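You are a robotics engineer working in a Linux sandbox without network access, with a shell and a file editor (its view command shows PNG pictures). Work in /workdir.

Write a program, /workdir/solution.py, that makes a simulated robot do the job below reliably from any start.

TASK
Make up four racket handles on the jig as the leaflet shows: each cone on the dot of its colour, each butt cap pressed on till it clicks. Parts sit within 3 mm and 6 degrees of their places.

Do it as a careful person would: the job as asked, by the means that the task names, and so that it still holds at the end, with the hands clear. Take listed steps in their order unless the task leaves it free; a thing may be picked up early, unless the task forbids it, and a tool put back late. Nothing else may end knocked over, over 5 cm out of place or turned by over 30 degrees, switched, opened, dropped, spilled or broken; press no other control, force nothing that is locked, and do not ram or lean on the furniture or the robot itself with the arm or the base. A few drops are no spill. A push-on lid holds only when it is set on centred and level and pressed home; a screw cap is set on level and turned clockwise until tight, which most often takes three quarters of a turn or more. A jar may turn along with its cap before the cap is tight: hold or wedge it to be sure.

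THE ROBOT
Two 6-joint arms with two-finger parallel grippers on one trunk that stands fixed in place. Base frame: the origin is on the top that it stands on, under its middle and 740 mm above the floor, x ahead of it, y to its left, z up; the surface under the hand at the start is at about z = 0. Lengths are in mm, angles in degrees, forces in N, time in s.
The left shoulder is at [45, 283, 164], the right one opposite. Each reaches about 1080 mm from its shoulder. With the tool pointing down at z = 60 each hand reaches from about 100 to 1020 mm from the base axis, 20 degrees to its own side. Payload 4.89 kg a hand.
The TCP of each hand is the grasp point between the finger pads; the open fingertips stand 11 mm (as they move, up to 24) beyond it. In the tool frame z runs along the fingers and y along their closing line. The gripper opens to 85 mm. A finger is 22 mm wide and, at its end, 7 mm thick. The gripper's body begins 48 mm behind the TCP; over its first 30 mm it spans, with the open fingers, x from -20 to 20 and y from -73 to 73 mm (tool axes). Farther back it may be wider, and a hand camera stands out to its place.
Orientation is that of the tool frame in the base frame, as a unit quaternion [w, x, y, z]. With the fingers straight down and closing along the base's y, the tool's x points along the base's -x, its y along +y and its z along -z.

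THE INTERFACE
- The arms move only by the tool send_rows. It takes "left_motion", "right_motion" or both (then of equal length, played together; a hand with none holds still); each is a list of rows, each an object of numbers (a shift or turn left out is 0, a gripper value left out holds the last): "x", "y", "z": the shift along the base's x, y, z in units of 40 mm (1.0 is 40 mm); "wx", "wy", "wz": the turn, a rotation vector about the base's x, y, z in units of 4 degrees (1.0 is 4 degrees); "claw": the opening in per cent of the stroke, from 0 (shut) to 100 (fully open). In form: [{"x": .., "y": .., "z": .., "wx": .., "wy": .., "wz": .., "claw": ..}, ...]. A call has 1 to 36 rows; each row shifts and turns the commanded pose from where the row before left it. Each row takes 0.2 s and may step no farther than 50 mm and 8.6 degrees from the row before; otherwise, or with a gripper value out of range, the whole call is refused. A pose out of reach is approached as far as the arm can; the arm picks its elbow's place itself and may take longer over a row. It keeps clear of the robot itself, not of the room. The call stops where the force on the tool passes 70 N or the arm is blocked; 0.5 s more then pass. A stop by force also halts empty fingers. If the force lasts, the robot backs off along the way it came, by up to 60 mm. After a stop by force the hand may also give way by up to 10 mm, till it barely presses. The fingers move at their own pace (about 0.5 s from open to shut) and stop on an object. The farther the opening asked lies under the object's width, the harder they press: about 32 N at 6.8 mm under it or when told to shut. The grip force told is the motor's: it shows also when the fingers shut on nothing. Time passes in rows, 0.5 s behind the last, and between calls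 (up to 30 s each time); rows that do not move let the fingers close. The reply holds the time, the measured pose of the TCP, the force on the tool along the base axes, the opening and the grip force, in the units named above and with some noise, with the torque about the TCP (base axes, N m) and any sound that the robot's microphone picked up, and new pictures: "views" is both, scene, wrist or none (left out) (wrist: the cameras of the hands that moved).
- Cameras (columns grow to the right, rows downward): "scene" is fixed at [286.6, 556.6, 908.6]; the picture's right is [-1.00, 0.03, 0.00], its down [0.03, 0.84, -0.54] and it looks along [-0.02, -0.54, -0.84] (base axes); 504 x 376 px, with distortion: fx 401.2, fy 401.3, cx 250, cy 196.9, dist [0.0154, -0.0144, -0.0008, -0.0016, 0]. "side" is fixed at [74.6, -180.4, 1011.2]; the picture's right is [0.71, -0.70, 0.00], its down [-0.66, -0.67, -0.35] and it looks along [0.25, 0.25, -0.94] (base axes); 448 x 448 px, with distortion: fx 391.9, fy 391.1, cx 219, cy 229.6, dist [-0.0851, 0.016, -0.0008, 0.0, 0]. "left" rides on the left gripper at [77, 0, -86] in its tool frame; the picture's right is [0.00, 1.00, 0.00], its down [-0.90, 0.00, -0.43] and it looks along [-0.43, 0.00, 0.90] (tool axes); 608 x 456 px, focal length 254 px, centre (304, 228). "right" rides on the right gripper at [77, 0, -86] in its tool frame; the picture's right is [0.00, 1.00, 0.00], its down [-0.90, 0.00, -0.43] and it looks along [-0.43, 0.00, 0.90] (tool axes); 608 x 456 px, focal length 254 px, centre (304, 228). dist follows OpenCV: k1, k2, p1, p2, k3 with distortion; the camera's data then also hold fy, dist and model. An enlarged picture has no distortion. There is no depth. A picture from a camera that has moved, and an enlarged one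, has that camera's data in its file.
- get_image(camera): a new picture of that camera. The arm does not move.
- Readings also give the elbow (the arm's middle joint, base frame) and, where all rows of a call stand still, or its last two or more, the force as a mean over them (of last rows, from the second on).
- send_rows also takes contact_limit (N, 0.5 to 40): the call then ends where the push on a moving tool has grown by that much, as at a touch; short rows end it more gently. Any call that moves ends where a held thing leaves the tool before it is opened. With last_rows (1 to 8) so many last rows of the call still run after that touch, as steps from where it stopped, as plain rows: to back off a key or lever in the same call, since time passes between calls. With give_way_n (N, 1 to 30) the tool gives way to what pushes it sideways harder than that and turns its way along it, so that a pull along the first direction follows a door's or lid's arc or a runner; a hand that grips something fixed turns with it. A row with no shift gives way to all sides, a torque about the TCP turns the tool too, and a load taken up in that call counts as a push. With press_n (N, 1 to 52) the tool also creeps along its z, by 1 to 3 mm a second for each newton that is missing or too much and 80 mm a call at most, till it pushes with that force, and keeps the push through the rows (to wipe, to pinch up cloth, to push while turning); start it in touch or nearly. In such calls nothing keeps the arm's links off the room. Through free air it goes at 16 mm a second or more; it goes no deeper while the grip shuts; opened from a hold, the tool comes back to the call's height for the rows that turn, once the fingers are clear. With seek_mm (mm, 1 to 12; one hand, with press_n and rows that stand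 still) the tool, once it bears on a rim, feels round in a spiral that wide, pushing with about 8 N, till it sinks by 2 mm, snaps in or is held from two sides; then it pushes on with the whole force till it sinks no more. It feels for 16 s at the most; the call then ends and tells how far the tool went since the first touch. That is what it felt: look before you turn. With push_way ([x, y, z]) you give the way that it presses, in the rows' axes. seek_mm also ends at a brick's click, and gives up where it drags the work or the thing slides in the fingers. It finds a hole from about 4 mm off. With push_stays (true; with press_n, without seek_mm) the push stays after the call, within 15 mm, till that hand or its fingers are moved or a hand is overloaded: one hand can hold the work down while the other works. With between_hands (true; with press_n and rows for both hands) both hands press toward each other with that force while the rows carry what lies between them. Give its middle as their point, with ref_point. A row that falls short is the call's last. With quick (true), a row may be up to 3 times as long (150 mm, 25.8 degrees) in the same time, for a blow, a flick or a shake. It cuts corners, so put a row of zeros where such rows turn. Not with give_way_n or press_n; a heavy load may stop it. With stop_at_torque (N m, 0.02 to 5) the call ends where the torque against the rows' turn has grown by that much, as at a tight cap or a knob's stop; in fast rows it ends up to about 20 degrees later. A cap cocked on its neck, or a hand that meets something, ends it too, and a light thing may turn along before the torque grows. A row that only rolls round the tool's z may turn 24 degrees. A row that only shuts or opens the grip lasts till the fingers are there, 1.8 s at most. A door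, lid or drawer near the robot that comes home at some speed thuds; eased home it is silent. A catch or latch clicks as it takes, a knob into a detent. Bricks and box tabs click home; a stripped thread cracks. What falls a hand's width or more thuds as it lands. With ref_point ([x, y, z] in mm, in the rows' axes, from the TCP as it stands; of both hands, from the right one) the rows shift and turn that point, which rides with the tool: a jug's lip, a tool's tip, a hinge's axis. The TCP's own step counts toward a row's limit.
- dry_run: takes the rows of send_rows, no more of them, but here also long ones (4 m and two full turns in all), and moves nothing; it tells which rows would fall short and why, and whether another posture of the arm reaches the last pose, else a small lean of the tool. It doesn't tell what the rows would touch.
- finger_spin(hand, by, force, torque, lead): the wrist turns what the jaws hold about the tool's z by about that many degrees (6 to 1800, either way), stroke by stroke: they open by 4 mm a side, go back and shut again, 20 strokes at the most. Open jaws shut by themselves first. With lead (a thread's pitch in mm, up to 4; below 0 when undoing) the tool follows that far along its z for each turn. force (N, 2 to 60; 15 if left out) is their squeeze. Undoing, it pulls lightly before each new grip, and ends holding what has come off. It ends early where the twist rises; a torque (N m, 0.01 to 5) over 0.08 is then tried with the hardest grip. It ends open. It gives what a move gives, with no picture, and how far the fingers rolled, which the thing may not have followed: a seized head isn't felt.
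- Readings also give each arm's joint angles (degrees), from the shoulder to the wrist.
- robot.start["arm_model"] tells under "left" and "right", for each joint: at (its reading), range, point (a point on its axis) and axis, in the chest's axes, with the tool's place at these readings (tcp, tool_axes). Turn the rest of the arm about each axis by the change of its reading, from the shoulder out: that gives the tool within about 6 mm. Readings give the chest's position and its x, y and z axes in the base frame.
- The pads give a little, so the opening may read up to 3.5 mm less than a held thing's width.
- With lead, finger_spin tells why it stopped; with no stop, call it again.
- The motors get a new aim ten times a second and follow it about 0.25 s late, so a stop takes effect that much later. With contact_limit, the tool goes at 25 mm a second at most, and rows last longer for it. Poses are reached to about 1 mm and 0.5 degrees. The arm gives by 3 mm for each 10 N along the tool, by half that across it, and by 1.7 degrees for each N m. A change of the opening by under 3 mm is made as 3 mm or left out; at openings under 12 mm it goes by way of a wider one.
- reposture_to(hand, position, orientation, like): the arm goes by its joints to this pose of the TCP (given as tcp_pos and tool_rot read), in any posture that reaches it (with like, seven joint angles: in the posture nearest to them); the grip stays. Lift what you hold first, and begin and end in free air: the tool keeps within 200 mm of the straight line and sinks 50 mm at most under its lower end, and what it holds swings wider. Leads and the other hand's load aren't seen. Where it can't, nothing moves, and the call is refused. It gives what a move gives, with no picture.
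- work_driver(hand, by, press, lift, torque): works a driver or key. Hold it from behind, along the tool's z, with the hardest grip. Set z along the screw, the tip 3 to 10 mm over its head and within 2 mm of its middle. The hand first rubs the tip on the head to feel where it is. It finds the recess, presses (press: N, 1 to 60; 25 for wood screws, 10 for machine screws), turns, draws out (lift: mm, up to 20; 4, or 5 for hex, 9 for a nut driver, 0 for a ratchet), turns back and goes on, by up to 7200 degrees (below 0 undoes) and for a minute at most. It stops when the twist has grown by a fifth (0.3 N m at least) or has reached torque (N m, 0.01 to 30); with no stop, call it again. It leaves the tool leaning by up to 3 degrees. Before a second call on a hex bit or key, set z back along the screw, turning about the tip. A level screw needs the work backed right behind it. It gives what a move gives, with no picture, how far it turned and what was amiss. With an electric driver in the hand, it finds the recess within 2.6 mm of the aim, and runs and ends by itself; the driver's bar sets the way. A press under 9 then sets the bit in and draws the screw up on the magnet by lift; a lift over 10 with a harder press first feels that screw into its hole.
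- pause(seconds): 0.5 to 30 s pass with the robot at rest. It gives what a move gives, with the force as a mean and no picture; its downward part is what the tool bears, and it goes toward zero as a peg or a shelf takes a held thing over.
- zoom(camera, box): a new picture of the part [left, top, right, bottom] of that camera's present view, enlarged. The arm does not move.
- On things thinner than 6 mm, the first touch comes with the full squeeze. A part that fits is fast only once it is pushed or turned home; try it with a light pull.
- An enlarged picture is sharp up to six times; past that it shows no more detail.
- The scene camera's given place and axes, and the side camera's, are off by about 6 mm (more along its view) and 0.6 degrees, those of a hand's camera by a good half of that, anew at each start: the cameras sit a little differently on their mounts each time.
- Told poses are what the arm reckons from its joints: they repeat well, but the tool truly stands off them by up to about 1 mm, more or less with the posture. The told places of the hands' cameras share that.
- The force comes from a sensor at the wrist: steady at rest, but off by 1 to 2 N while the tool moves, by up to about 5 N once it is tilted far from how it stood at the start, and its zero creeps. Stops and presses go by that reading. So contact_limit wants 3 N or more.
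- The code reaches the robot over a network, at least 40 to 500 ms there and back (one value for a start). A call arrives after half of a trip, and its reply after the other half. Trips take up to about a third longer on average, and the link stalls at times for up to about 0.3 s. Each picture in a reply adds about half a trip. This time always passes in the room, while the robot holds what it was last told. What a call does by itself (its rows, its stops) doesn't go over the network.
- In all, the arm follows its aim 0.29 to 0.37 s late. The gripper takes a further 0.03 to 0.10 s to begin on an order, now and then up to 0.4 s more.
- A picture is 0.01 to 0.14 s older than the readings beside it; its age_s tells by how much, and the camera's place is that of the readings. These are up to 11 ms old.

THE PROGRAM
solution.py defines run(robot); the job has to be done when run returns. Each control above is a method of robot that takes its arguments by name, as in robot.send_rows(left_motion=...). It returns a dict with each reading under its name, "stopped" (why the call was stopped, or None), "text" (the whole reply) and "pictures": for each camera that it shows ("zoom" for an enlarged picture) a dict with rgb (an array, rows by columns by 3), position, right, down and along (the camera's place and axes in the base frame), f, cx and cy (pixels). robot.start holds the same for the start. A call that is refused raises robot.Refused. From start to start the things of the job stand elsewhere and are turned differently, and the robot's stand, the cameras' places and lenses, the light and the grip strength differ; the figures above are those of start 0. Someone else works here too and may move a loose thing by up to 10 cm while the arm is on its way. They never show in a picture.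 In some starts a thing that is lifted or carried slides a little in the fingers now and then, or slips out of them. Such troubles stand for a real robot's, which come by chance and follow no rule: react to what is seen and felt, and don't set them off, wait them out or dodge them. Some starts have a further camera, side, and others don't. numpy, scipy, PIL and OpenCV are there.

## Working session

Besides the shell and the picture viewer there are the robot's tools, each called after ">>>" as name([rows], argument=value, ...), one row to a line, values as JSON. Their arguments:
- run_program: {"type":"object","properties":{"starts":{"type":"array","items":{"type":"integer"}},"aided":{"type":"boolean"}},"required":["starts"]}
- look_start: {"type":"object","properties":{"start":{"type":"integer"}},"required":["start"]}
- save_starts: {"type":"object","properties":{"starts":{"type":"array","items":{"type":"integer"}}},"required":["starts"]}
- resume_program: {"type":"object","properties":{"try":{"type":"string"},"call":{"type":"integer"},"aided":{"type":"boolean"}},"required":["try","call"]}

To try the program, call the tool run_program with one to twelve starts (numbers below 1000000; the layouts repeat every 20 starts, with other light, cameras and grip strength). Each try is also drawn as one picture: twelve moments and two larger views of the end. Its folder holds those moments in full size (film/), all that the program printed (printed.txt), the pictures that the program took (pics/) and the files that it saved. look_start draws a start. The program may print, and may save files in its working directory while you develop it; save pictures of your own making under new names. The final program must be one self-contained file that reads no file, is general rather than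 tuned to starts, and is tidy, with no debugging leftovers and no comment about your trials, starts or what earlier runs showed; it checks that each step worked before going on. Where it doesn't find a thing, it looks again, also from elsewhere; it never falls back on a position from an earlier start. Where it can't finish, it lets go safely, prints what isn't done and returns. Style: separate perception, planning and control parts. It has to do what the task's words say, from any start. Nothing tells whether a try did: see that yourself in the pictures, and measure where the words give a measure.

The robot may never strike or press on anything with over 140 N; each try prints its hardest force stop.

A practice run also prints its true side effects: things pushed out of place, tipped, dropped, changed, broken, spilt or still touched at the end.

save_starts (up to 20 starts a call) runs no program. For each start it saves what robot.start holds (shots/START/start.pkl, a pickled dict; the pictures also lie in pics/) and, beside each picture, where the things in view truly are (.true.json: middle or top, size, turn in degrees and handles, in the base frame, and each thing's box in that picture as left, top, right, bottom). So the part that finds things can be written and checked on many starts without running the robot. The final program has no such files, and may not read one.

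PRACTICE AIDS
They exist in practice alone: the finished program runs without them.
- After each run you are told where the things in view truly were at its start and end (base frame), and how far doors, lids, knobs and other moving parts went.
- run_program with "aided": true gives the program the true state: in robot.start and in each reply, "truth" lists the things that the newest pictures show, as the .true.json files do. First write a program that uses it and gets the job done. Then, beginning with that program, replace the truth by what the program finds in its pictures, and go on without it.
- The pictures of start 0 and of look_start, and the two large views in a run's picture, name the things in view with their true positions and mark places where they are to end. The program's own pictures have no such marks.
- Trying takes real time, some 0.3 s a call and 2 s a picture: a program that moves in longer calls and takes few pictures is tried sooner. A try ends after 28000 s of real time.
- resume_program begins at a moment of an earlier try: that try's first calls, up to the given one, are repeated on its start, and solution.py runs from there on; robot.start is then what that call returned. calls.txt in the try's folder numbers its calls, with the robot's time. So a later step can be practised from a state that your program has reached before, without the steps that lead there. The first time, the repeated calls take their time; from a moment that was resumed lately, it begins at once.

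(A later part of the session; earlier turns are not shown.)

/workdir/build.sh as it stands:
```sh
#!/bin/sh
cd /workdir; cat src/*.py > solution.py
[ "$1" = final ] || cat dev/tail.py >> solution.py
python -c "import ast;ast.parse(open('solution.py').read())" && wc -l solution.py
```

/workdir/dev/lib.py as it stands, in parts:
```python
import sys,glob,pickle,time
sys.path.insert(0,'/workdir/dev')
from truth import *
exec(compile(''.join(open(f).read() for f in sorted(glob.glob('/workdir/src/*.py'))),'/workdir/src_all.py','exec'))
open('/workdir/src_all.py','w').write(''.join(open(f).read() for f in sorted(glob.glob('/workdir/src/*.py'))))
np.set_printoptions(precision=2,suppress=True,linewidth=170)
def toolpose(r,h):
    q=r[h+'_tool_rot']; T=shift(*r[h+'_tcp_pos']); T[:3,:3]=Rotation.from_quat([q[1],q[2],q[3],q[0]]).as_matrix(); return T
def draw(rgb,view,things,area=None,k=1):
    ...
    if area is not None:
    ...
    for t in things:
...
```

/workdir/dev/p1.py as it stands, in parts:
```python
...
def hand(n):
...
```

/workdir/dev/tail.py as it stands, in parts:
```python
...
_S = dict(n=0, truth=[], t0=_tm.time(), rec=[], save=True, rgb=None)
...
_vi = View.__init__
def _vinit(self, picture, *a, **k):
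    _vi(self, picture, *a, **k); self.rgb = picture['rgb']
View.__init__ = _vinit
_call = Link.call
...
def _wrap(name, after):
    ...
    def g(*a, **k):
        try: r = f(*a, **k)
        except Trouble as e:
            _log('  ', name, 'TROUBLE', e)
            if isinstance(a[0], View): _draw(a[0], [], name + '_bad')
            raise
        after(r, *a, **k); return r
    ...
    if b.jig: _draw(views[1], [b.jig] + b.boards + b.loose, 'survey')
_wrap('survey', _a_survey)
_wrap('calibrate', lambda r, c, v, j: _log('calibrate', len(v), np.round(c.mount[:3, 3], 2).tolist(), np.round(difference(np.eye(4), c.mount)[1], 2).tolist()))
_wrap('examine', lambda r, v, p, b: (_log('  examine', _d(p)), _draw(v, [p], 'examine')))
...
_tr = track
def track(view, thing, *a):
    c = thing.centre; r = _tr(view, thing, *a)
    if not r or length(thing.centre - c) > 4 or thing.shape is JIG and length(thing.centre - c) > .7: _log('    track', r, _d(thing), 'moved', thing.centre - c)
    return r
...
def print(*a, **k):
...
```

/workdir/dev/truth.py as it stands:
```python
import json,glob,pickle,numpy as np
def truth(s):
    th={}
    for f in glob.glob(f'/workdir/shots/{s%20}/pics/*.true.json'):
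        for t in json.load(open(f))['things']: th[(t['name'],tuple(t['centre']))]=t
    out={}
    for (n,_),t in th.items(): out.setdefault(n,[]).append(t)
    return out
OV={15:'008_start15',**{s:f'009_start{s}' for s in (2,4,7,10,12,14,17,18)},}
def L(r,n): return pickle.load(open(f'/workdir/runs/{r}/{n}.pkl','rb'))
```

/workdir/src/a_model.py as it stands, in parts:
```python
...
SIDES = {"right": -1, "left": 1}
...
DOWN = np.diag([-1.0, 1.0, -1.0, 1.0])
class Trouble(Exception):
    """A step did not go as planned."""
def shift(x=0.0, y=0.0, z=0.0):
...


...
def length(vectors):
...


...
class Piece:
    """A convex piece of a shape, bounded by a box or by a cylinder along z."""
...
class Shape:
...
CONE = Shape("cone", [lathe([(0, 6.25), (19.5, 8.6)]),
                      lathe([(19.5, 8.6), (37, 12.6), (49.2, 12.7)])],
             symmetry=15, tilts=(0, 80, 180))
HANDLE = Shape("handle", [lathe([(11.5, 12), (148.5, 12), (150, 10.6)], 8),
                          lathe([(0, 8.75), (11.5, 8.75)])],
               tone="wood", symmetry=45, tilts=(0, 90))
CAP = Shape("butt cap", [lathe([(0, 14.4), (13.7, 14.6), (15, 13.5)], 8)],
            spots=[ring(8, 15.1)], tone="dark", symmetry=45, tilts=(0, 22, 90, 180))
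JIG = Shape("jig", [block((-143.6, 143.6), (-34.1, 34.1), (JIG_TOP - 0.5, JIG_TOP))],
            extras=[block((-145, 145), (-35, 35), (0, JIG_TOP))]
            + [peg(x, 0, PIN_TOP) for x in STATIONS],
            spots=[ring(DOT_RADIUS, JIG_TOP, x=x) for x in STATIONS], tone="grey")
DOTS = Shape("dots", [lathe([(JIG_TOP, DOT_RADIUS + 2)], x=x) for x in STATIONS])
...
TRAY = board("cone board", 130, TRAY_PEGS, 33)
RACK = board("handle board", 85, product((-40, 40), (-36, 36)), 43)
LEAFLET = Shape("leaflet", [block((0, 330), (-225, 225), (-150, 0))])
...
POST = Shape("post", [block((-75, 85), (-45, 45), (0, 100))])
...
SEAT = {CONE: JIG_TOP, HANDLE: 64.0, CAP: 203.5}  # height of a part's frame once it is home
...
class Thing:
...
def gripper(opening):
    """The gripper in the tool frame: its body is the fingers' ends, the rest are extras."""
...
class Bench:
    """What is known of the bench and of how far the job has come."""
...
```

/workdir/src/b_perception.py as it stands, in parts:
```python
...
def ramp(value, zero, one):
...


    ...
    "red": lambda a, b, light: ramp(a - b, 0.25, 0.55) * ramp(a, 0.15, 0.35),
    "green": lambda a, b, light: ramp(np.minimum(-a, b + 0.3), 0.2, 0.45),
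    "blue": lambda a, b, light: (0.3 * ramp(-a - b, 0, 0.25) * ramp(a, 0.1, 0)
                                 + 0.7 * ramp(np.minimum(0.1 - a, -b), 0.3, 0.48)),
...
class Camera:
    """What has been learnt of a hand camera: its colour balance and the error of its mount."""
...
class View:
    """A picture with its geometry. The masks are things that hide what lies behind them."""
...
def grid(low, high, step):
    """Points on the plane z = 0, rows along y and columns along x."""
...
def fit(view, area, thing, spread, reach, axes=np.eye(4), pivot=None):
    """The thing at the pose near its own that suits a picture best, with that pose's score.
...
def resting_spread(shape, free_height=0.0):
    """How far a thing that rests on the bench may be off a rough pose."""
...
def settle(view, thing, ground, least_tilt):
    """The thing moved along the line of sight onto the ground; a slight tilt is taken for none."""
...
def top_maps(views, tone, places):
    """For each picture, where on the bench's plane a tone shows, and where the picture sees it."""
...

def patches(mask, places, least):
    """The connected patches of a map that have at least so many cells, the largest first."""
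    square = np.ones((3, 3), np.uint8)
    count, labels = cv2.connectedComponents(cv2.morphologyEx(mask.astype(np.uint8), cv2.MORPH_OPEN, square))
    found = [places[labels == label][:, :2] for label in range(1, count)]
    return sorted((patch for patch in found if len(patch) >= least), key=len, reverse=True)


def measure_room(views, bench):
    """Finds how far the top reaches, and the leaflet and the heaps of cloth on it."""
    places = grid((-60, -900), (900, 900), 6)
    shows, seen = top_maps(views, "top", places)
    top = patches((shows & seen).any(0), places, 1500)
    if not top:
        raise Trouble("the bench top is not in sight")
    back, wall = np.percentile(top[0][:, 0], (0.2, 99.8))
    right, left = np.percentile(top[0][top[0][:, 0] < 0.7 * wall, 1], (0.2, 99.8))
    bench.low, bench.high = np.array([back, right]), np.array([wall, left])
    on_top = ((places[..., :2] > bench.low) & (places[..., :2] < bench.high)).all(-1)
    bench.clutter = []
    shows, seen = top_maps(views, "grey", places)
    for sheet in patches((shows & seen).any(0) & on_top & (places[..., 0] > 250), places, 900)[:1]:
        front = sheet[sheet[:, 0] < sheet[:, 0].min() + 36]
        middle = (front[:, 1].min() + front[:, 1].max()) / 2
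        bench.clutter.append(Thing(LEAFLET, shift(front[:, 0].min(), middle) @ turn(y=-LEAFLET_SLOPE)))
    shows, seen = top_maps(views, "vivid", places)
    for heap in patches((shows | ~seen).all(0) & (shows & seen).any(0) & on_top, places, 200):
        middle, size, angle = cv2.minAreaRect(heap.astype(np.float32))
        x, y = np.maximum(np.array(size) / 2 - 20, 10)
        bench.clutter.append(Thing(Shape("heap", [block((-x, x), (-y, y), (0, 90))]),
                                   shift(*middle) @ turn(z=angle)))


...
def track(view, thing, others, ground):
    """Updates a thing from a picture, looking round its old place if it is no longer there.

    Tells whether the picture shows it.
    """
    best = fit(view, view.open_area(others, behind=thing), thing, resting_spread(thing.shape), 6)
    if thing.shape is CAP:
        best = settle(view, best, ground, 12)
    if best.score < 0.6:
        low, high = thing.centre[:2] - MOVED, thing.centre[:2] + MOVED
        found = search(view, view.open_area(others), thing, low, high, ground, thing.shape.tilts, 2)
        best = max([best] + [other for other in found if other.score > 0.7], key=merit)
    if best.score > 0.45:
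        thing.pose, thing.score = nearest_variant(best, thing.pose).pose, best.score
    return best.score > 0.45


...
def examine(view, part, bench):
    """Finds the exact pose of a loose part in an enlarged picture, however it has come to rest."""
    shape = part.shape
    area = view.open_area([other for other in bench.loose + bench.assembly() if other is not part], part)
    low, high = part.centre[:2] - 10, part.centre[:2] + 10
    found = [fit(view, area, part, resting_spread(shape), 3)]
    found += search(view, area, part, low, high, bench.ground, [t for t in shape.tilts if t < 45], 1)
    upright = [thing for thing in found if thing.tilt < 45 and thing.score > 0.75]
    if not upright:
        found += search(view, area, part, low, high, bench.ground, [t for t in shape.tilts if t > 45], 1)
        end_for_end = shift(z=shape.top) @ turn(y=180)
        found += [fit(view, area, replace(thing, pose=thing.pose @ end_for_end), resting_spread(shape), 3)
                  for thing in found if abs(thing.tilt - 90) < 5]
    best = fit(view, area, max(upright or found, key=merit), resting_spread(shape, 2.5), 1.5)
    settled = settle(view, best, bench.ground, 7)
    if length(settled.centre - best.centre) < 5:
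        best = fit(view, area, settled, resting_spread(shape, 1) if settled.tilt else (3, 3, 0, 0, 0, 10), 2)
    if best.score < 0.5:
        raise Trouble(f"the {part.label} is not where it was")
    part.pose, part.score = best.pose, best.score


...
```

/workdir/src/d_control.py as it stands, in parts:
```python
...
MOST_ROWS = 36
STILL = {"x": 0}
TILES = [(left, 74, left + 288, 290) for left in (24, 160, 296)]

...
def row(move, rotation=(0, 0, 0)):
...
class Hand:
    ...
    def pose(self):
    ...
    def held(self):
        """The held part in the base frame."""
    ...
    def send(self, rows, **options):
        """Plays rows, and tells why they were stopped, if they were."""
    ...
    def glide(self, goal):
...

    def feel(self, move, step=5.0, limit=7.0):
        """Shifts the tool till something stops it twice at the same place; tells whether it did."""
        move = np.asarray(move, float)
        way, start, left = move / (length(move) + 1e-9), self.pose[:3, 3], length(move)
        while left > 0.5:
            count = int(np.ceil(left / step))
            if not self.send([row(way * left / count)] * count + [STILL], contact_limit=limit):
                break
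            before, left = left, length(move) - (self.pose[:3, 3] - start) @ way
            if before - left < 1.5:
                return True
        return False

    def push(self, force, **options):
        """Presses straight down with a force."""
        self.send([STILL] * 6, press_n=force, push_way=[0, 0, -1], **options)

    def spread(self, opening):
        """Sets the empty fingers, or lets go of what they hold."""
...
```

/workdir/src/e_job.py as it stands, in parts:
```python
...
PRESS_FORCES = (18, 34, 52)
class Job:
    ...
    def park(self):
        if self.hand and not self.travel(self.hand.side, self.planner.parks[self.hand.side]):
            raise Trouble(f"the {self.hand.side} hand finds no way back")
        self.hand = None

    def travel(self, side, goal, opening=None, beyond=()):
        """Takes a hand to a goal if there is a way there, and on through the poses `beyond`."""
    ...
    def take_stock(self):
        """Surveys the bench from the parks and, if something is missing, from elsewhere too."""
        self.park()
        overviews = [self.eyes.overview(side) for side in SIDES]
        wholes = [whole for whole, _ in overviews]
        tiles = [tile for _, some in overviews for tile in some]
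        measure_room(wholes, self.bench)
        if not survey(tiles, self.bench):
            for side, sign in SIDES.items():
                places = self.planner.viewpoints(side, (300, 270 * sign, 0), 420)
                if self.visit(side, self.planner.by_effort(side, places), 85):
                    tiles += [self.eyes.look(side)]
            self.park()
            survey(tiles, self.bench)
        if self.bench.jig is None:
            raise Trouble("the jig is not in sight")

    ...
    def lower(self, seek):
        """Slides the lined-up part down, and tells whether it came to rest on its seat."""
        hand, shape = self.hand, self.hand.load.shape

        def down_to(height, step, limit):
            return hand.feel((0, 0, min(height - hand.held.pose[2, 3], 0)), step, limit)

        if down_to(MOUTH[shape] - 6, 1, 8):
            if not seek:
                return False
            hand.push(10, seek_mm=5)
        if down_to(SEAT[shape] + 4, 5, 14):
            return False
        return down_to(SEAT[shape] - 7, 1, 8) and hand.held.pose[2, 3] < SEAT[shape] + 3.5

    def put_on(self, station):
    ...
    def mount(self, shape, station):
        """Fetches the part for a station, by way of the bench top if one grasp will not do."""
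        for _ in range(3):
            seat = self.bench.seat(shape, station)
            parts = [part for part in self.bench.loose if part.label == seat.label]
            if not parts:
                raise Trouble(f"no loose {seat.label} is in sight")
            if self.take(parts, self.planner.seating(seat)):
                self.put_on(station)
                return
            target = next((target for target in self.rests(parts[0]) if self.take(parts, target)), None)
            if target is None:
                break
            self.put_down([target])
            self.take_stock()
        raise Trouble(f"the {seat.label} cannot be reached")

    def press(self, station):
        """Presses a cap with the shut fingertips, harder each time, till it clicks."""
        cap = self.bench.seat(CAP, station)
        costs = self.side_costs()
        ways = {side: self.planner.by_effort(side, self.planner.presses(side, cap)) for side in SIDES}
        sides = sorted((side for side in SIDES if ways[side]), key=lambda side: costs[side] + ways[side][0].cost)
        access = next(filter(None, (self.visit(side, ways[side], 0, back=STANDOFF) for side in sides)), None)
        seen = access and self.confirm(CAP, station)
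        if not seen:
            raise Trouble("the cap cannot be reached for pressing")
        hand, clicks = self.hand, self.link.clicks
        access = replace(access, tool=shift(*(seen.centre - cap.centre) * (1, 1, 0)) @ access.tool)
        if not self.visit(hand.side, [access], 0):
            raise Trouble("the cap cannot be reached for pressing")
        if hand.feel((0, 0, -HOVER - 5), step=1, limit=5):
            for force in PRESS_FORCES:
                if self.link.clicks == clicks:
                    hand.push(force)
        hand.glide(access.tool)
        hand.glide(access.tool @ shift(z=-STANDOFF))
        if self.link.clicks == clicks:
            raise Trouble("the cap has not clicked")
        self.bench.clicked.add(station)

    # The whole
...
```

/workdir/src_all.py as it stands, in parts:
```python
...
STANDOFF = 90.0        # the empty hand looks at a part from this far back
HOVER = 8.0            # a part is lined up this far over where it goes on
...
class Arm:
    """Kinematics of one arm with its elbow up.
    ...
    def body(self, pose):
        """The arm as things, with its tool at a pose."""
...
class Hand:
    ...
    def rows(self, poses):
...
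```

```bash
cd /workdir && cut -c1-190 runs/012_start0/log.txt | tail -n +151 | grep -v "       \(jig\|cone b\|handle b\|butt\)" | head -60
```

```text
[301  637s]   lower True [259.7 -30.9 203.5] F [0.1, 0.0, 2.2]
[305  644s]   seated butt cap [259.9 -30.2 211.5] h89.9 t1.2 s0.99 ERR [-0.1  0.8 -0.5] yaw -0.1 tilt 0 off [-0.2 -0.5  0.5]
[310  649s]   seated butt cap [259.9 -30.1 211.5] h90.1 t1.2 s1.00 ERR [-0.1  0.9 -0.5] yaw 0.1 tilt 0 off [-0.2 -0.4  0.5]
[313  655s]      left {'contact_limit': 5} [260.4, -29.9, 242.9] F [0.2, -0.4, 1.5] w 0.0 stopped in row 13 (left hand): the force on the tool changed by as muc []
[314  660s]      left {'contact_limit': 5} [260.6, -30.2, 242.9] F [0.0, -0.4, 1.6] w 0.0 stopped in row 5 (left hand): the force on the tool changed by as much []
[315  665s]      left {'press_n': 18, 'push_way': [0, 0, -1]} [260.8, -30.5, 242.2] F [0.0, 0.6, 18.7] w 0.0  []
[316  671s]      left {'press_n': 34, 'push_way': [0, 0, -1]} [261.1, -30.5, 241.0] F [-0.9, 2.3, 32.8] w 0.0  ['heard: snap']
[317  675s] PRINT Trouble: the left arm did not get there: it fell short
[327  694s] survey True [ -60. -600.] [744. 750.] ['yellow', 'blue', 'red', 'green'] [('leaflet', array([516.,  75.])), ('heap', array([381., 633.])), ('heap', array([ 367.6, -495.6]))]
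[327  694s] == butt cap 1
[331  705s]   plan left c3.7 g0 open44 lean0 pick2.1 [ 414.7 -212.8   36.8]
[333  707s]   examine butt cap [ 414.1 -210.6   15.5] h-2.1 t0.0 s0.79 ERR [ 0.1  0.4 -0.5] yaw -0.1 tilt 0
[335  709s]   plan left c3.2 g0 open44 lean0 pick2.2 [ 414.1 -210.6   36.8]
[340  719s] PRINT Trouble: the fingers have missed the butt cap
[351  739s] survey True [ -60. -600.] [744. 750.] ['yellow', 'blue', 'red', 'green'] [('leaflet', array([516., 177.])), ('heap', array([381., 633.])), ('heap', array([ 368.5, -494.3]))]
[351  739s] == butt cap 2
[353  748s]   plan left c3.8 g0 open44 lean0 pick2.1 [ 333.3 -176.7   36.8]
[354  749s]     track True cone board [ 350.4 -199.     4. ] h-1.0 t0.0 s0.93 ERR [ -0.6   1.  -13. ] yaw 0.0 tilt 0 moved [-5.  -1.4 -0. ]
[355  750s]   examine butt cap [ 332.  -174.8   15.5] h-3.1 t0.0 s0.92 ERR [-1.   0.2 -0.5] yaw -0.1 tilt 0
[357  751s]   plan left c3.1 g0 open44 lean0 pick2.1 [ 332.  -174.8   36.8]
[364  768s]     track True jig [260.2  75.9  25.8] h90.4 t0.0 s0.99 ERR [  0.2   0.9 -35.2] yaw 0.4 tilt 0 moved [-1.3 -0.6  0. ]
[365  770s]   held butt cap [261.8 112.7 282.1] h45.5 t1.4 s0.99 ERR [-0.2  0.7 -0.9] yaw 0.5 tilt 1 moved [-0.6  0.7  1.6] [ 0.3 -0.9 -0.3]
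[365  770s]   seated handle [259.6 110.1 138.9] h90.3 t0.1 s1.00 ERR [-0.4  0.1 -0.1] yaw 0.3 tilt 0 off [-0.4 -0.7 -0.1]
[366  772s]   lower from [259.9 110.5 221.9] t0.3
[369  785s]      left {'contact_limit': 8} [260.0, 109.6, 233.9] F [0.3, -0.2, 1.8] w 29.2 stopped in row 10 (left hand): the force on the tool changed by as muc []
[370  790s]      left {'contact_limit': 8} [260.1, 109.2, 233.9] F [0.2, -0.1, 2.1] w 29.2 stopped in row 6 (left hand): the force on the tool changed by as much []
[370  790s]   lower True [259.9 109.9 203.5] F [0.2, -0.1, 2.1]
[374  798s]   seated butt cap [259.9 110.4 211.1] h90.8 t1.1 s0.97 ERR [-0.1  1.4 -0.9] yaw 0.8 tilt 0 off [-0.1 -0.6  0.1]
[379  803s]   seated butt cap [260.  110.4 211.2] h90.8 t1.1 s0.98 ERR [ 0.   1.4 -0.8] yaw 0.8 tilt 0 off [-0.1 -0.5  0.2]
[382  809s]      left {'contact_limit': 5} [260.5, 110.1, 243.1] F [0.6, 0.0, 1.3] w 0.0 stopped in row 13 (left hand): the force on the tool changed by as muc []
[383  814s]      left {'contact_limit': 5} [260.8, 109.8, 243.1] F [0.5, -0.3, 1.3] w 0.0 stopped in row 4 (left hand): the force on the tool changed by as much []
[384  820s]      left {'press_n': 18, 'push_way': [0, 0, -1]} [260.9, 109.6, 241.2] F [-0.4, 0.6, 17.7] w 0.0  ['heard: snap']
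[385  823s] PRINT Trouble: the left arm did not get there: it fell short
[395  839s] survey True [ -60. -600.] [744. 750.] ['yellow', 'blue', 'red', 'green'] [('leaflet', array([516.,  75.])), ('heap', array([378., 633.])), ('heap', array([ 367.6, -495.6]))]
[395  839s] == butt cap 3
[398  849s]   plan left c4.6 g0 open44 lean0 pick2.8 [ 244.1 -265.7   36.8]
[399  850s]     track True cone board [ 351.4 -199.2    4. ] h-0.9 t0.0 s0.98 ERR [  0.4   0.8 -13. ] yaw 0.1 tilt 0 moved [-3.6 -1.7 -0. ]
[400  851s]   examine butt cap [ 243.9 -263.6   15.5] h-161.4 t0.0 s0.82 ERR [-0.1  0.4 -0.5] yaw 0.6 tilt 0
[402  853s]   plan left c4.1 g0.5 open44 lean0 pick2.5 [ 249.3 -266.3   36.8]
[410  872s]     track True jig [260.3  75.5  25.8] h90.3 t0.0 s1.00 ERR [  0.3   0.5 -35.2] yaw 0.3 tilt 0 moved [-0.9 -1.2  0. ]
[411  873s]   held butt cap [261.1 180.2 281.3] h-44.2 t1.2 s0.89 ERR [ 0.1  0.2 -0.7] yaw -0.2 tilt 0 moved [-1.  -0.5  2.6] [-0.1 -1.1 -0.2]
[411  873s]   seated handle [260.  180.7 138.9] h90.4 t0.0 s1.00 ERR [ 0.   0.7 -0.1] yaw 0.4 tilt 0 off [ 0.4  0.2 -0.1]
[412  876s]   lower from [260.3 180.8 222.7] t0.2
[414  886s]      left {'contact_limit': 8} [264.4, 176.8, 234.5] F [0.8, -0.5, 1.1] w 29.2 stopped in row 10 (left hand): the force on the tool changed by as muc []
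[415  891s]      left {'contact_limit': 8} [264.9, 177.0, 234.8] F [0.3, -0.3, 0.9] w 29.2 stopped in row 6 (left hand): the force on the tool changed by as much []
[415  891s]   lower True [260.8 180.3 203.5] F [0.3, -0.3, 0.9]
[419  898s]   seated butt cap [260.4 180.8 211.4] h90.1 t0.9 s0.96 ERR [ 0.4 -0.2 -0.6] yaw 0.1 tilt 0 off [0.5 0.1 0.4]
[424  903s]   seated butt cap [260.3 180.7 211.2] h90.0 t0.9 s0.97 ERR [ 0.3 -0.3 -0.8] yaw 0.0 tilt 0 off [0.7 0.1 0.2]
[427  909s]      left {'contact_limit': 5} [260.3, 181.4, 243.1] F [0.3, -0.4, 1.3] w 0.0 stopped in row 13 (left hand): the force on the tool changed by as muc []
[428  913s]      left {'contact_limit': 5} [260.5, 181.3, 243.1] F [0.2, -0.3, 1.3] w 0.0 stopped in row 4 (left hand): the force on the tool changed by as much []
[429  919s]      left {'press_n': 18, 'push_way': [0, 0, -1]} [261.1, 180.2, 242.4] F [-0.3, -0.1, 17.7] w 0.0  []
[430  924s]      left {'press_n': 34, 'push_way': [0, 0, -1]} [261.6, 180.5, 241.1] F [-2.6, 0.2, 32.0] w 0.0  ['heard: snap']
[431  928s] PRINT Trouble: the left arm did not get there: it fell short
[441  945s] survey True [ -60. -600.] [744. 750.] ['yellow', 'blue', 'red', 'green'] [('leaflet', array([516.,  75.])), ('heap', array([378., 633.])), ('heap', array([ 367.7, -495.5]))]
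[441  945s] == butt cap 0
[445  955s]     track True jig [259.4  73.8  25.8] h89.9 t0.0 s0.99 ERR [ -0.6  -1.2 -35.2] yaw -0.1 tilt 0 moved [-1.9 -2.3  0. ]
[446  956s]   seated butt cap [259.2 -31.2 210.2] h89.2 t1.1 s1.00 ERR [-0.8 -1.2 -0.8] yaw 0.2 tilt 0 off [-0.   0.1 -0.8]
[449  963s]      right {'contact_limit': 5} [259.5, -30.9, 241.9] F [0.0, 1.0, 0.6] w 0.0 stopped in row 14 (right hand): the force on the tool changed by as mu []
[450  968s]      right {'contact_limit': 5} [259.7, -30.6, 241.9] F [0.1, 0.9, 0.8] w 0.0 stopped in row 5 (right hand): the force on the tool changed by as muc []
[451  974s]      right {'press_n': 18, 'push_way': [0, 0, -1]} [259.9, -30.1, 241.6] F [0.0, 0.7, 18.9] w 0.0  []
```

```bash
cd /workdir && ls -la --time-style=full-iso runs/012_start0 | awk '{print $5,$7,$9}' | sort -k2 | sed -n '1,6p;$p'; ls runs/012_start0 | tr '\n' ' ' | cut -c1-900; echo; sed -n '14p;280p;431p' runs/012_start0/calls.txt; du -sh runs/012_start0; python mont.py v/a.png 3 500 runs/012_start0/o139_examine.jpg runs/012_start0/o280_survey.jpg runs/012_start0/o082_seated.jpg runs/012_start0/o151_held.jpg runs/012_start0/o296_seated.jpg runs/012_start0/o333_examine.jpg; cat mont.py
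```

```text
  
11857 00:00:00.000000000 calls.txt
1423779 00:00:00.000000000 film.png
4096 18:39:15.402914693 ..
84552 18:39:15.410176727 solution.py
71972 18:39:50.211010403 o014_survey.jpg
4096 19:01:14.914962920 .
calls.txt film film.png log.txt o014_survey.jpg o056_survey.jpg o061_examine.jpg o071_held.jpg o082_seated.jpg o086_examine.jpg o098_held.jpg o108_seated.jpg o112_examine.jpg o122_held.jpg o135_seated.jpg o139_examine.jpg o151_held.jpg o160_seated.jpg o170_survey.jpg o174_examine.jpg o185_held.jpg o195_seated.jpg o199_examine.jpg o210_held.jpg o219_seated.jpg o223_examine.jpg o233_held.jpg o243_seated.jpg o250_examine.jpg o260_held.jpg o270_seated.jpg o280_survey.jpg o286_examine.jpg o296_held.jpg o296_seated.jpg o305_seated.jpg o310_seated.jpg o327_survey.jpg o333_examine.jpg o351_survey.jpg o355_examine.jpg o365_held.jpg o365_seated.jpg o374_seated.jpg o379_seated.jpg o395_survey.jpg o400_examine.jpg o411_held.jpg o411_seated.jpg o419_seated.jpg o424_seated.jpg o441_survey.jpg o446_seated.jpg o466_survey.jpg o470_seated.jpg o490_survey.jpg o494_seated.jpg o514_survey.jpg o518_seated.jp

14 20.9 s zoom
280 575.3 s zoom
431 872.4 s send_rows
132M	runs/012_start0
import sys,cv2,numpy as np
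# mont.py out cols width files...
out,cols,w=sys.argv[1],int(sys.argv[2]),int(sys.argv[3]); ims=[]
h=w*3//4
for f in sys.argv[4:]:
    im=cv2.imread(f); s=min(w/im.shape[1],h/im.shape[0]); im=cv2.resize(im,None,fx=s,fy=s,interpolation=cv2.INTER_AREA if s<1 else cv2.INTER_CUBIC)
    c=np.zeros((h,w,3),np.uint8); c[:im.shape[0],:im.shape[1]]=im[:h,:w]; cv2.putText(c,f.split('/')[-1][:-4],(4,16),0,0.5,(255,0,255),1); ims.append(c)
while len(ims)%cols: ims.append(np.zeros((h,w,3),np.uint8))
cv2.imwrite(out,np.vstack([np.hstack(ims[i:i+cols]) for i in range(0,len(ims),cols)]))
```

View /workdir/v/a.png

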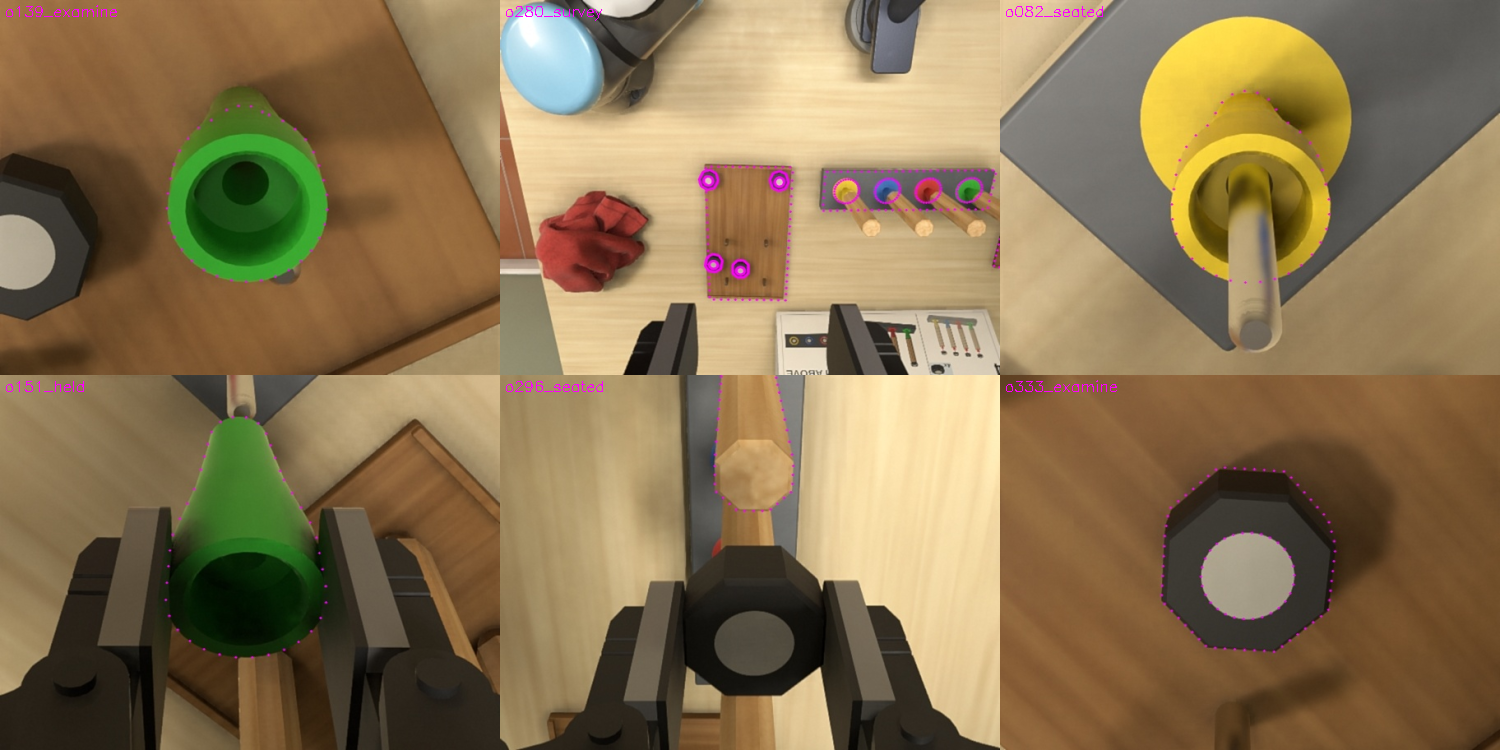

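```bash
cd /workdir && cat > dev/q1.py <<'E'
from lib import *
import json
def P(run,n):
    f=glob.glob(f'runs/{run}/pics/{n:03d}_*.png')[0]; p=json.load(open(f[:-3]+'json')); p={k:np.array(v) if isinstance(v,list) else v for k,v in p.items()}; p['rgb']=cv2.imread(f)[...,::-1]; return p
run='012_start0'
st=pickle.load(open('shots/0/start.pkl','rb')); arms={h:Arm(st['arm_model'][h],np.array(st['chest position'])) for h in SIDES}
parks={side: shift(127, 188 * sign, 680) @ DOWN for side, sign in SIDES.items()}
masks=[t for h in SIDES for t in arms[h].body(parks[h])[:5]+[Thing(gripper(85),parks[h])]]
c=Camera(); c2=Camera(); w=[View(P(run,7),c,masks),View(P(run,11),c2,masks)]
places=grid((-60,-900),(900,900),6); rows=[]
for tone in('top','grey'):
    sh,se=top_maps(w,tone,places); rows.append(np.hstack([np.dstack([(a&b)*255,(a&b)*255,(~b)*120+(a&b)*255]).transpose(1,0,2) for a,b in zip(sh,se)]))
im=cv2.resize(np.vstack(rows).astype(np.uint8),(1216,648),interpolation=0)
cv2.imwrite('v/a.png',np.vstack([np.hstack([P(run,7)['rgb'],P(run,11)['rgb']])[...,::-1],im]))
wh=View(P(run,138),c); v=View(P(run,139),c,whole=wh)
for y in range(100,180,8): print(y,v.a[y,292].round(2),v.b[y,292].round(2),v.light[y,292].round(2))
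E
python dev/q1.py
```

```text
Traceback (most recent call last):
  File "/workdir/dev/q1.py", line 9, in <module>
    c=Camera(); c2=Camera(); w=[View(P(run,7),c,masks),View(P(run,11),c2,masks)]
                                     ~^^^^^^^
  File "/workdir/dev/q1.py", line 4, in P
    f=glob.glob(f'runs/{run}/pics/{n:03d}_*.png')[0]; p=json.load(open(f[:-3]+'json')); p={k:np.array(v) if isinstance(v,list) else v for k,v in p.items()}; p['rgb']=cv2.imread(f)[...,::-1]; return p
      ~~~~~~~~~~~~~~~~~~~~~~~~~~~~~~~~~~~~~~~~~~~^^^
IndexError: list index out of range
```

View /workdir/v/a.png

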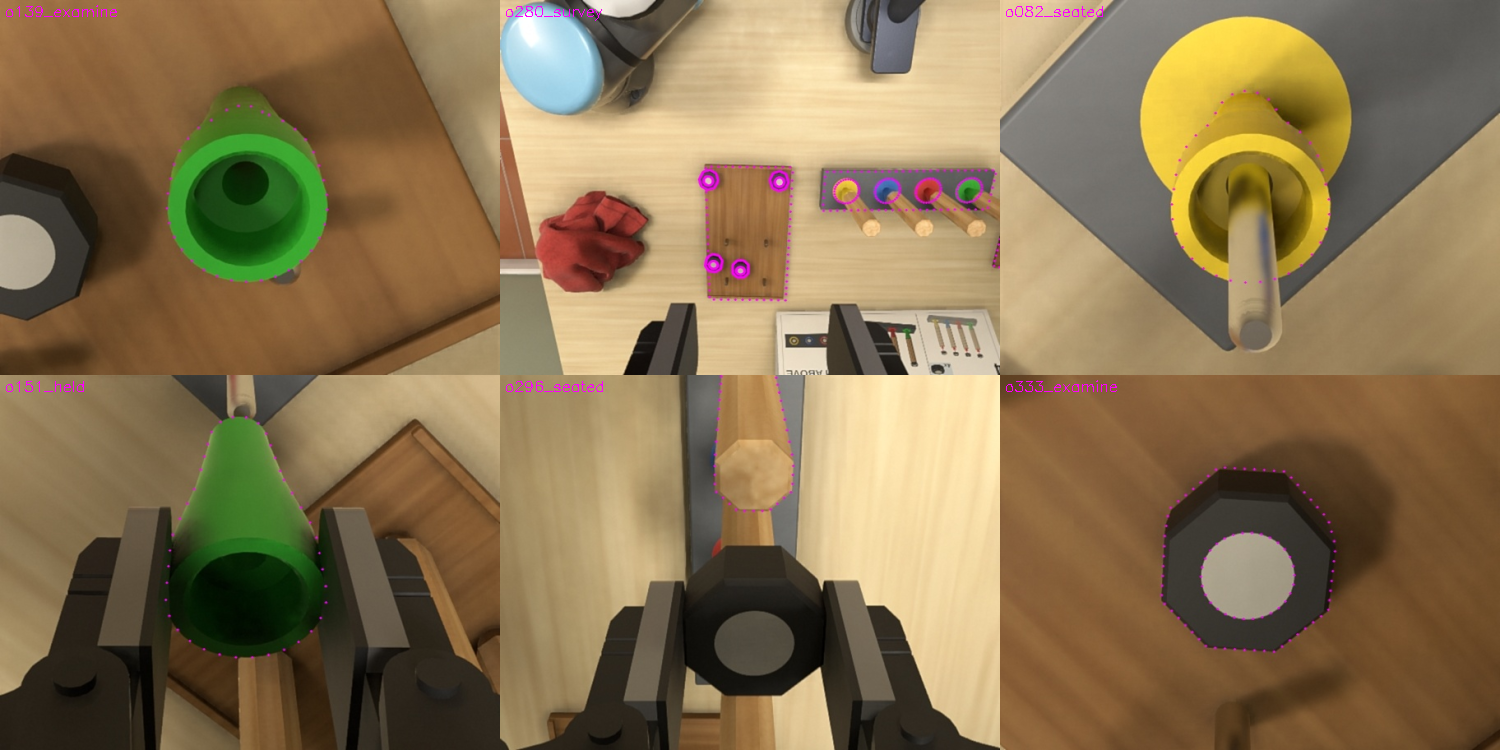

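```bash
cd /workdir && ls runs/012_start0/pics | wc -l; cat >> dev/lib.py <<'E'
_recs={}
def rec(run):
    if run not in _recs:
        out=[]
        with open(glob.glob(f'/workdir/runs/{run}*/rec.pkl')[0],'rb') as f:
            while True:
                try: out.append(pickle.load(f))
                except EOFError: break
        _recs.clear(); _recs[run]=out
    return _recs[run]
def P(run,n):
    p=dict(next(iter(rec(run)[n][2]['pictures'].values()))); p['rgb']=cv2.imdecode(p['rgb'],1); return p
E
sed -i '3,4d' dev/q1.py && python dev/q1.py
```

```text
408
100 0.18 0.2 0.42
108 -0.19 0.77 0.31
116 -0.2 0.77 0.34
124 -0.24 0.69 0.4
132 -0.37 0.79 0.39
140 -0.48 0.88 0.38
148 -0.55 0.88 0.38
156 -0.61 0.93 0.37
164 -0.98 0.86 0.5
172 -1.09 0.9 0.51
```

View /workdir/v/a.png

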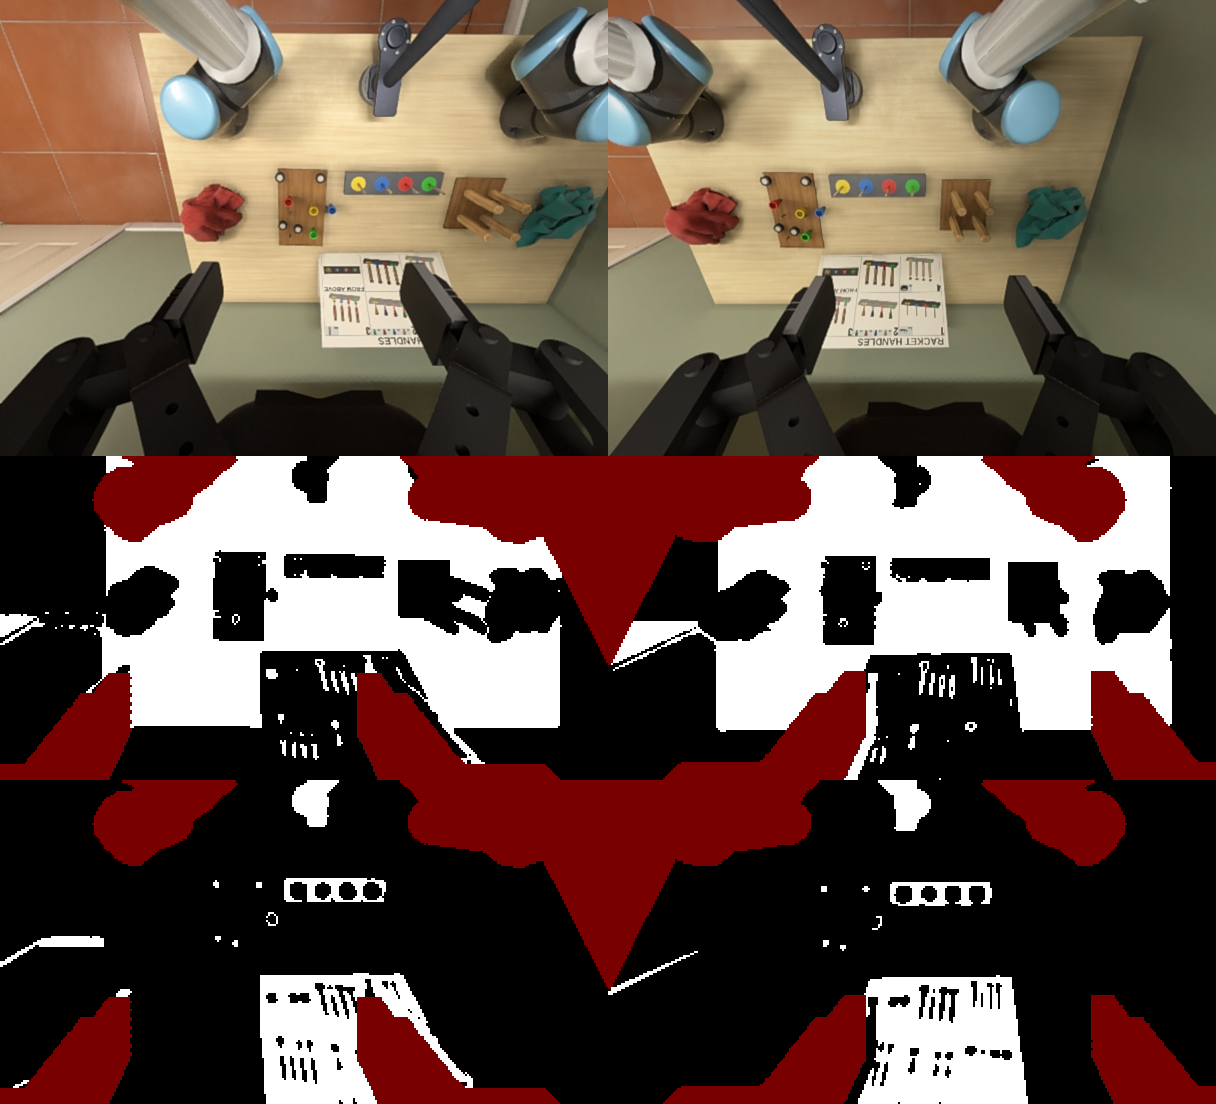

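```bash
cd /workdir && python - <<'E'
def sub(p,pairs):
    s=open(p).read()
    for a,b in pairs:
        assert s.count(a)==1,(p,a,s.count(a))
        s=s.replace(a,b)
    open(p,'w').write(s)
sub('src/b_perception.py',[
('''    "green": lambda a, b, light: ramp(np.minimum(-a, b + 0.3), 0.2, 0.45),
''','''    "green": lambda a, b, light: (0.35 * ramp(a, 0, -0.15) * ramp(b, 0.2, 0.5)
                                  + 0.65 * ramp(np.minimum(-a, b + 0.3), 0.2, 0.45)),
'''),
('''def patches(mask, places, least):
    """The connected patches of a map that have at least so many cells, the largest first."""
    square = np.ones((3, 3), np.uint8)
    count, labels = cv2.connectedComponents(cv2.morphologyEx(mask.astype(np.uint8), cv2.MORPH_OPEN, square))
''','''def patches(mask, places, least):
    """The broad, connected patches of a map that have at least so many cells, the largest first."""
    mask = cv2.morphologyEx(mask.astype(np.uint8), cv2.MORPH_OPEN, np.ones((7, 7), np.uint8))
    count, labels = cv2.connectedComponents(mask)
'''),
('''    for sheet in patches((shows & seen).any(0) & on_top & (places[..., 0] > 250), places, 900)[:1]:
''','''    paper = cv2.morphologyEx((shows & seen).any(0).astype(np.uint8), cv2.MORPH_CLOSE, np.ones((7, 7), np.uint8))
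    for sheet in patches(paper & on_top & (places[..., 0] > wall - 270), places, 900)[:1]:
'''),
('''    top = patches((shows & seen).any(0), places, 1500)
    if not top:
        raise Trouble("the bench top is not in sight")
    back, wall = np.percentile(top[0][:, 0], (0.2, 99.8))
    right, left = np.percentile(top[0][top[0][:, 0] < 0.7 * wall, 1], (0.2, 99.8))
''','''    top = patches((shows & seen).any(0), places, 600)
    if not top:
        raise Trouble("the bench top is not in sight")
    top = np.vstack(top)
    back, wall = np.percentile(top[:, 0], (0.5, 99.5))
    right, left = np.percentile(top[top[:, 0] < 0.4 * wall, 1], (0.3, 99.7))
'''),
('''        best = max([best] + [other for other in found if other.score > 0.7], key=merit)
''','''        found = [other for other in found if other.score > 0.7 and length(other.centre - thing.centre) > 12]
        best = max([best] + found, key=merit)
'''),
('''    settled = settle(view, best, bench.ground, 7)
    if length(settled.centre - best.centre) < 5:
        best = fit(view, area, settled, resting_spread(shape, 1) if settled.tilt else (3, 3, 0, 0, 0, 10), 2)
''','''    settled = settle(view, best, bench.ground, 7 if shape is CAP else 15)
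    settled = fit(view, area, settled, resting_spread(shape, 1) if settled.tilt else (3, 3, 0, 0, 0, 10), 2)
    if settled.score > best.score - 0.2:
        best = settled
'''),
])
sub('src/d_control.py',[
('''    def feel(self, move, step=5.0, limit=7.0):
        """Shifts the tool till something stops it twice at the same place; tells whether it did."""
        move = np.asarray(move, float)
        way, start, left = move / (length(move) + 1e-9), self.pose[:3, 3], length(move)
        while left > 0.5:
            count = int(np.ceil(left / step))
            if not self.send([row(way * left / count)] * count + [STILL], contact_limit=limit):
                break
            before, left = left, length(move) - (self.pose[:3, 3] - start) @ way
            if before - left < 1.5:
                return True
        return False

    def push(self, force, **options):
        """Presses straight down with a force."""
        self.send([STILL] * 6, press_n=force, push_way=[0, 0, -1], **options)
''','''    def touch(self, move, step, limit):
        """Shifts the tool till it meets a force, and tells whether it did."""
        count = int(np.ceil(length(move) / step))
        return bool(count and self.send([row(np.divide(move, count))] * count + [STILL], contact_limit=limit))

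    def feel(self, move, step=5.0, limit=7.0):
        """Shifts the tool till something stops it twice at the same place; tells whether it did."""
        way, start, left = np.divide(move, length(move) + 1e-9), self.pose[:3, 3], length(move)
        while left > 0.5 and self.touch(way * left, step, limit):
            before, left = left, length(move) - (self.pose[:3, 3] - start) @ way
            if before - left < 1.5:
                return True
        return False

    def push(self, force, **options):
        """Presses straight down with a force, and eases off again by as much as the arm gave."""
        self.send([STILL] * 6, press_n=force, push_way=[0, 0, -1], **options)
        self.send([row((0, 0, ARM_GIVE * force)), STILL])
'''),
('''STILL = {"x": 0}
''','''ARM_GIVE = 0.3         # mm for each N along the tool
STILL = {"x": 0}
'''),
])
sub('src/e_job.py',[
('''        if self.hand and not self.travel(self.hand.side, self.planner.parks[self.hand.side]):
            raise Trouble(f"the {self.hand.side} hand finds no way back")
        self.hand = None
''','''        if self.hand:
            if not self.travel(self.hand.side, self.planner.parks[self.hand.side]):
                raise Trouble(f"the {self.hand.side} hand finds no way back")
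            self.hand.spread(85)
            self.hand = None
'''),
('''        measure_room(wholes, self.bench)
''','''        if not self.bench.seated:
            measure_room(wholes, self.bench)
'''),
('''        return down_to(SEAT[shape] - 7, 1, 8) and hand.held.pose[2, 3] < SEAT[shape] + 3.5
''','''        for _ in range(3):
            if not hand.touch((0, 0, SEAT[shape] - 7 - hand.held.pose[2, 3]), 1, 8):
                break
            if hand.held.pose[2, 3] < SEAT[shape] + 2.5:
                return True
        return False
'''),
('''        if hand.feel((0, 0, -HOVER - 5), step=1, limit=5):
            for force in PRESS_FORCES:
                if self.link.clicks == clicks:
                    hand.push(force)
        hand.glide(access.tool)
        hand.glide(access.tool @ shift(z=-STANDOFF))
        if self.link.clicks == clicks:
            raise Trouble("the cap has not clicked")
        self.bench.clicked.add(station)
''','''        if hand.touch((0, 0, -HOVER - 5), 1, 5):
            for force in PRESS_FORCES:
                if self.link.clicks == clicks:
                    hand.push(force)
        if self.link.clicks > clicks:
            self.bench.clicked.add(station)
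        hand.glide(access.tool)
        hand.glide(access.tool @ shift(z=-STANDOFF))
        if station not in self.bench.clicked:
            raise Trouble("the cap has not clicked")
'''),
])
s=open('dev/tail.py').read()
s=s.replace('''    _vi(self, picture, *a, **k); self.rgb = picture['rgb']
''','''    _vi(self, picture, *a, **k); self.rgb = picture['rgb']; self.n = _S['n']; self.whole = a[2] if len(a) > 2 else None
def _plain(x):
    if isinstance(x, View): return ('View', x.n, x.whole and x.whole.n, x.camera.mount, x.camera.balance, _plain(x.masks))
    if isinstance(x, Thing): return ('Thing', x.shape.name, x.pose, x.colour, x.score, id(x), [(p.corners, p.cylinder) for p in x.shape.pieces] if x.shape.name in ('rod', 'gripper', 'heap') else None)
    if isinstance(x, Bench): return ('Bench', {k: _plain(v) for k, v in vars(x).items() if k != 'seated'}, [(s.name, k) for s, k in x.seated])
    if isinstance(x, list): return [_plain(y) for y in x]
    if isinstance(x, Camera): return ('Camera',)
    if callable(x): return ('fn', x.__name__)
    return x
def _case(name, a):
    if _S['save']:
        with open('cases.pkl', 'ab') as f: _pk.dump((name, _S['n'], _plain(list(a)), _S['truth']), f)
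''')
s=s.replace('''        try: r = f(*a, **k)
''','''        _case(name, a)
        try: r = f(*a, **k)
''')
s=s.replace("    c = thing.centre; r = _tr(view","    _case('track', (view, thing) + a); c = thing.centre; r = _tr(view")
s=s.replace("_wrap('survey', _a_survey)","_wrap('survey', _a_survey)\n_wrap('measure_room', lambda *a: None)")
open('dev/tail.py','w').write(s)
E
cat >> dev/lib.py <<'E'
_SH={s.name:s for s in (CONE,HANDLE,CAP,JIG,DOTS,TRAY,RACK,LEAFLET,POST)}
def cases(run,name=None,n=None):
    with open(glob.glob(f'/workdir/runs/{run}*/cases.pkl')[0],'rb') as f:
        while True:
            try: c=pickle.load(f)
            except EOFError: return
            if name in (None,c[0]) and n in (None,c[1]):
                ids={}
                def un(x):
                    if isinstance(x,list): return [un(y) for y in x]
                    if not isinstance(x,tuple) or not isinstance(x[0],str): return x
                    if x[0]=='View':
                        cam=ids.setdefault(x[4].tobytes(),Camera()); cam.mount,cam.balance=x[3],x[4]; m=un(x[5])
                        p=P(run,x[1]); v=View(p,cam,m,x[2] and View(P(run,x[2]),cam,m)); v.rgb=p['rgb']; v.n=x[1]; return v
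                    if x[0]=='Thing':
                        if x[5] not in ids: ids[x[5]]=Thing(Shape(x[1],[Piece(*p) for p in x[6]]) if x[6] else _SH[x[1]],x[2],x[3],x[4])
                        return ids[x[5]]
                    if x[0]=='Bench':
                        b=Bench(); vars(b).update({k:un(v) for k,v in x[1].items()}); b.seated={(_SH[s],k) for s,k in x[2]}; return b
                    return x
                yield c[0],c[1],un(c[2]),c[3]
E
cat > dev/q2.py <<'E'
from lib import *
st=pickle.load(open('shots/15/start.pkl','rb'))
arms={h:Arm(st['arm_model'][h],np.array(st['chest position'])) for h in SIDES}
parks={side: shift(127, 188 * sign, 680) @ DOWN for side, sign in SIDES.items()}
masks=[t for h in SIDES for t in arms[h].body(parks[h])[:5]+[Thing(gripper(85),parks[h])]]
for s,pics in [(s,[L(r,'o_'+h)['pic'] for h in SIDES]) for s,r in OV.items()]+[(0,[P('012',7),P('012',11)])]:
    b=Bench(); measure_room([View(p,Camera(),masks) for p in pics],b); t=truth(s)['handle leaflet'][0]['centre']
    print(s,b.low,b.high,[(c.shape.name,c.pose[:2,3].round(),c.shape.size[:2].round()) for c in b.clutter],t[0]-96,t[1])
E
python dev/q2.py | sed 's/array//g'; ./build.sh
```

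```text
15 [ -54. -738.] [786. 594.] [('leaflet', ([ 570., -111.]), ([330., 450.])), ('heap', ([426., 471.]), ([122., 140.])), ('heap', ([ 429., -648.]), ([128., 134.]))] 565.0 -106.0
2 [ -60. -540.] [690. 804.] [('leaflet', ([468.,  81.]), ([330., 450.])), ('heap', ([ 318., -444.]), ([140., 140.])), ('heap', ([315., 681.]), ([122., 122.]))] 465.0 75.0
4 [ -60. -396.] [642. 792.] [('leaflet', ([420.,  78.]), ([330., 450.])), ('heap', ([270., 666.]), ([128., 140.]))] 417.0 81.0
7 [ -60. -468.] [642. 696.] [('leaflet', ([420.,  21.]), ([330., 450.])), ('heap', ([270., 582.]), ([128., 140.]))] 423.0 17.0
10 [ -54. -588.] [786. 750.] [('leaflet', ([552.,  90.]), ([330., 450.])), ('heap', ([ 423., -495.]), ([134., 134.])), ('heap', ([420., 621.]), ([122., 140.]))] 553.0 87.0
12 [ -60. -642.] [690. 702.] [('leaflet', ([474., -36.]), ([330., 450.])), ('heap', ([ 318., -546.]), ([ 97., 174.])), ('heap', ([315., 579.]), ([122., 134.]))] 472.0 -38.0
14 [ -60. -426.] [642. 750.] [('leaflet', ([408.,  54.]), ([330., 450.])), ('heap', ([276., 630.]), ([140., 152.]))] 404.0 51.0
17 [ -60. -492.] [696. 846.] [('leaflet', ([462., 147.]), ([330., 450.])), ('heap', ([ 318., -396.]), ([128., 128.])), ('heap', ([309., 735.]), ([122., 122.]))] 468.0 145.0
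18 [ -60. -690.] [642. 444.] [('leaflet', ([408., -48.]), ([330., 450.])), ('heap', ([ 264., -594.]), ([140., 128.]))] 411.0 -47.0
0 [ -60. -582.] [738. 756.] [('leaflet', ([510.,  84.]), ([330., 450.])), ('heap', ([375., 633.]), ([134., 146.])), ('heap', ([ 375., -492.]), ([128., 122.]))] 511.0 71.0
1831 solution.py
```

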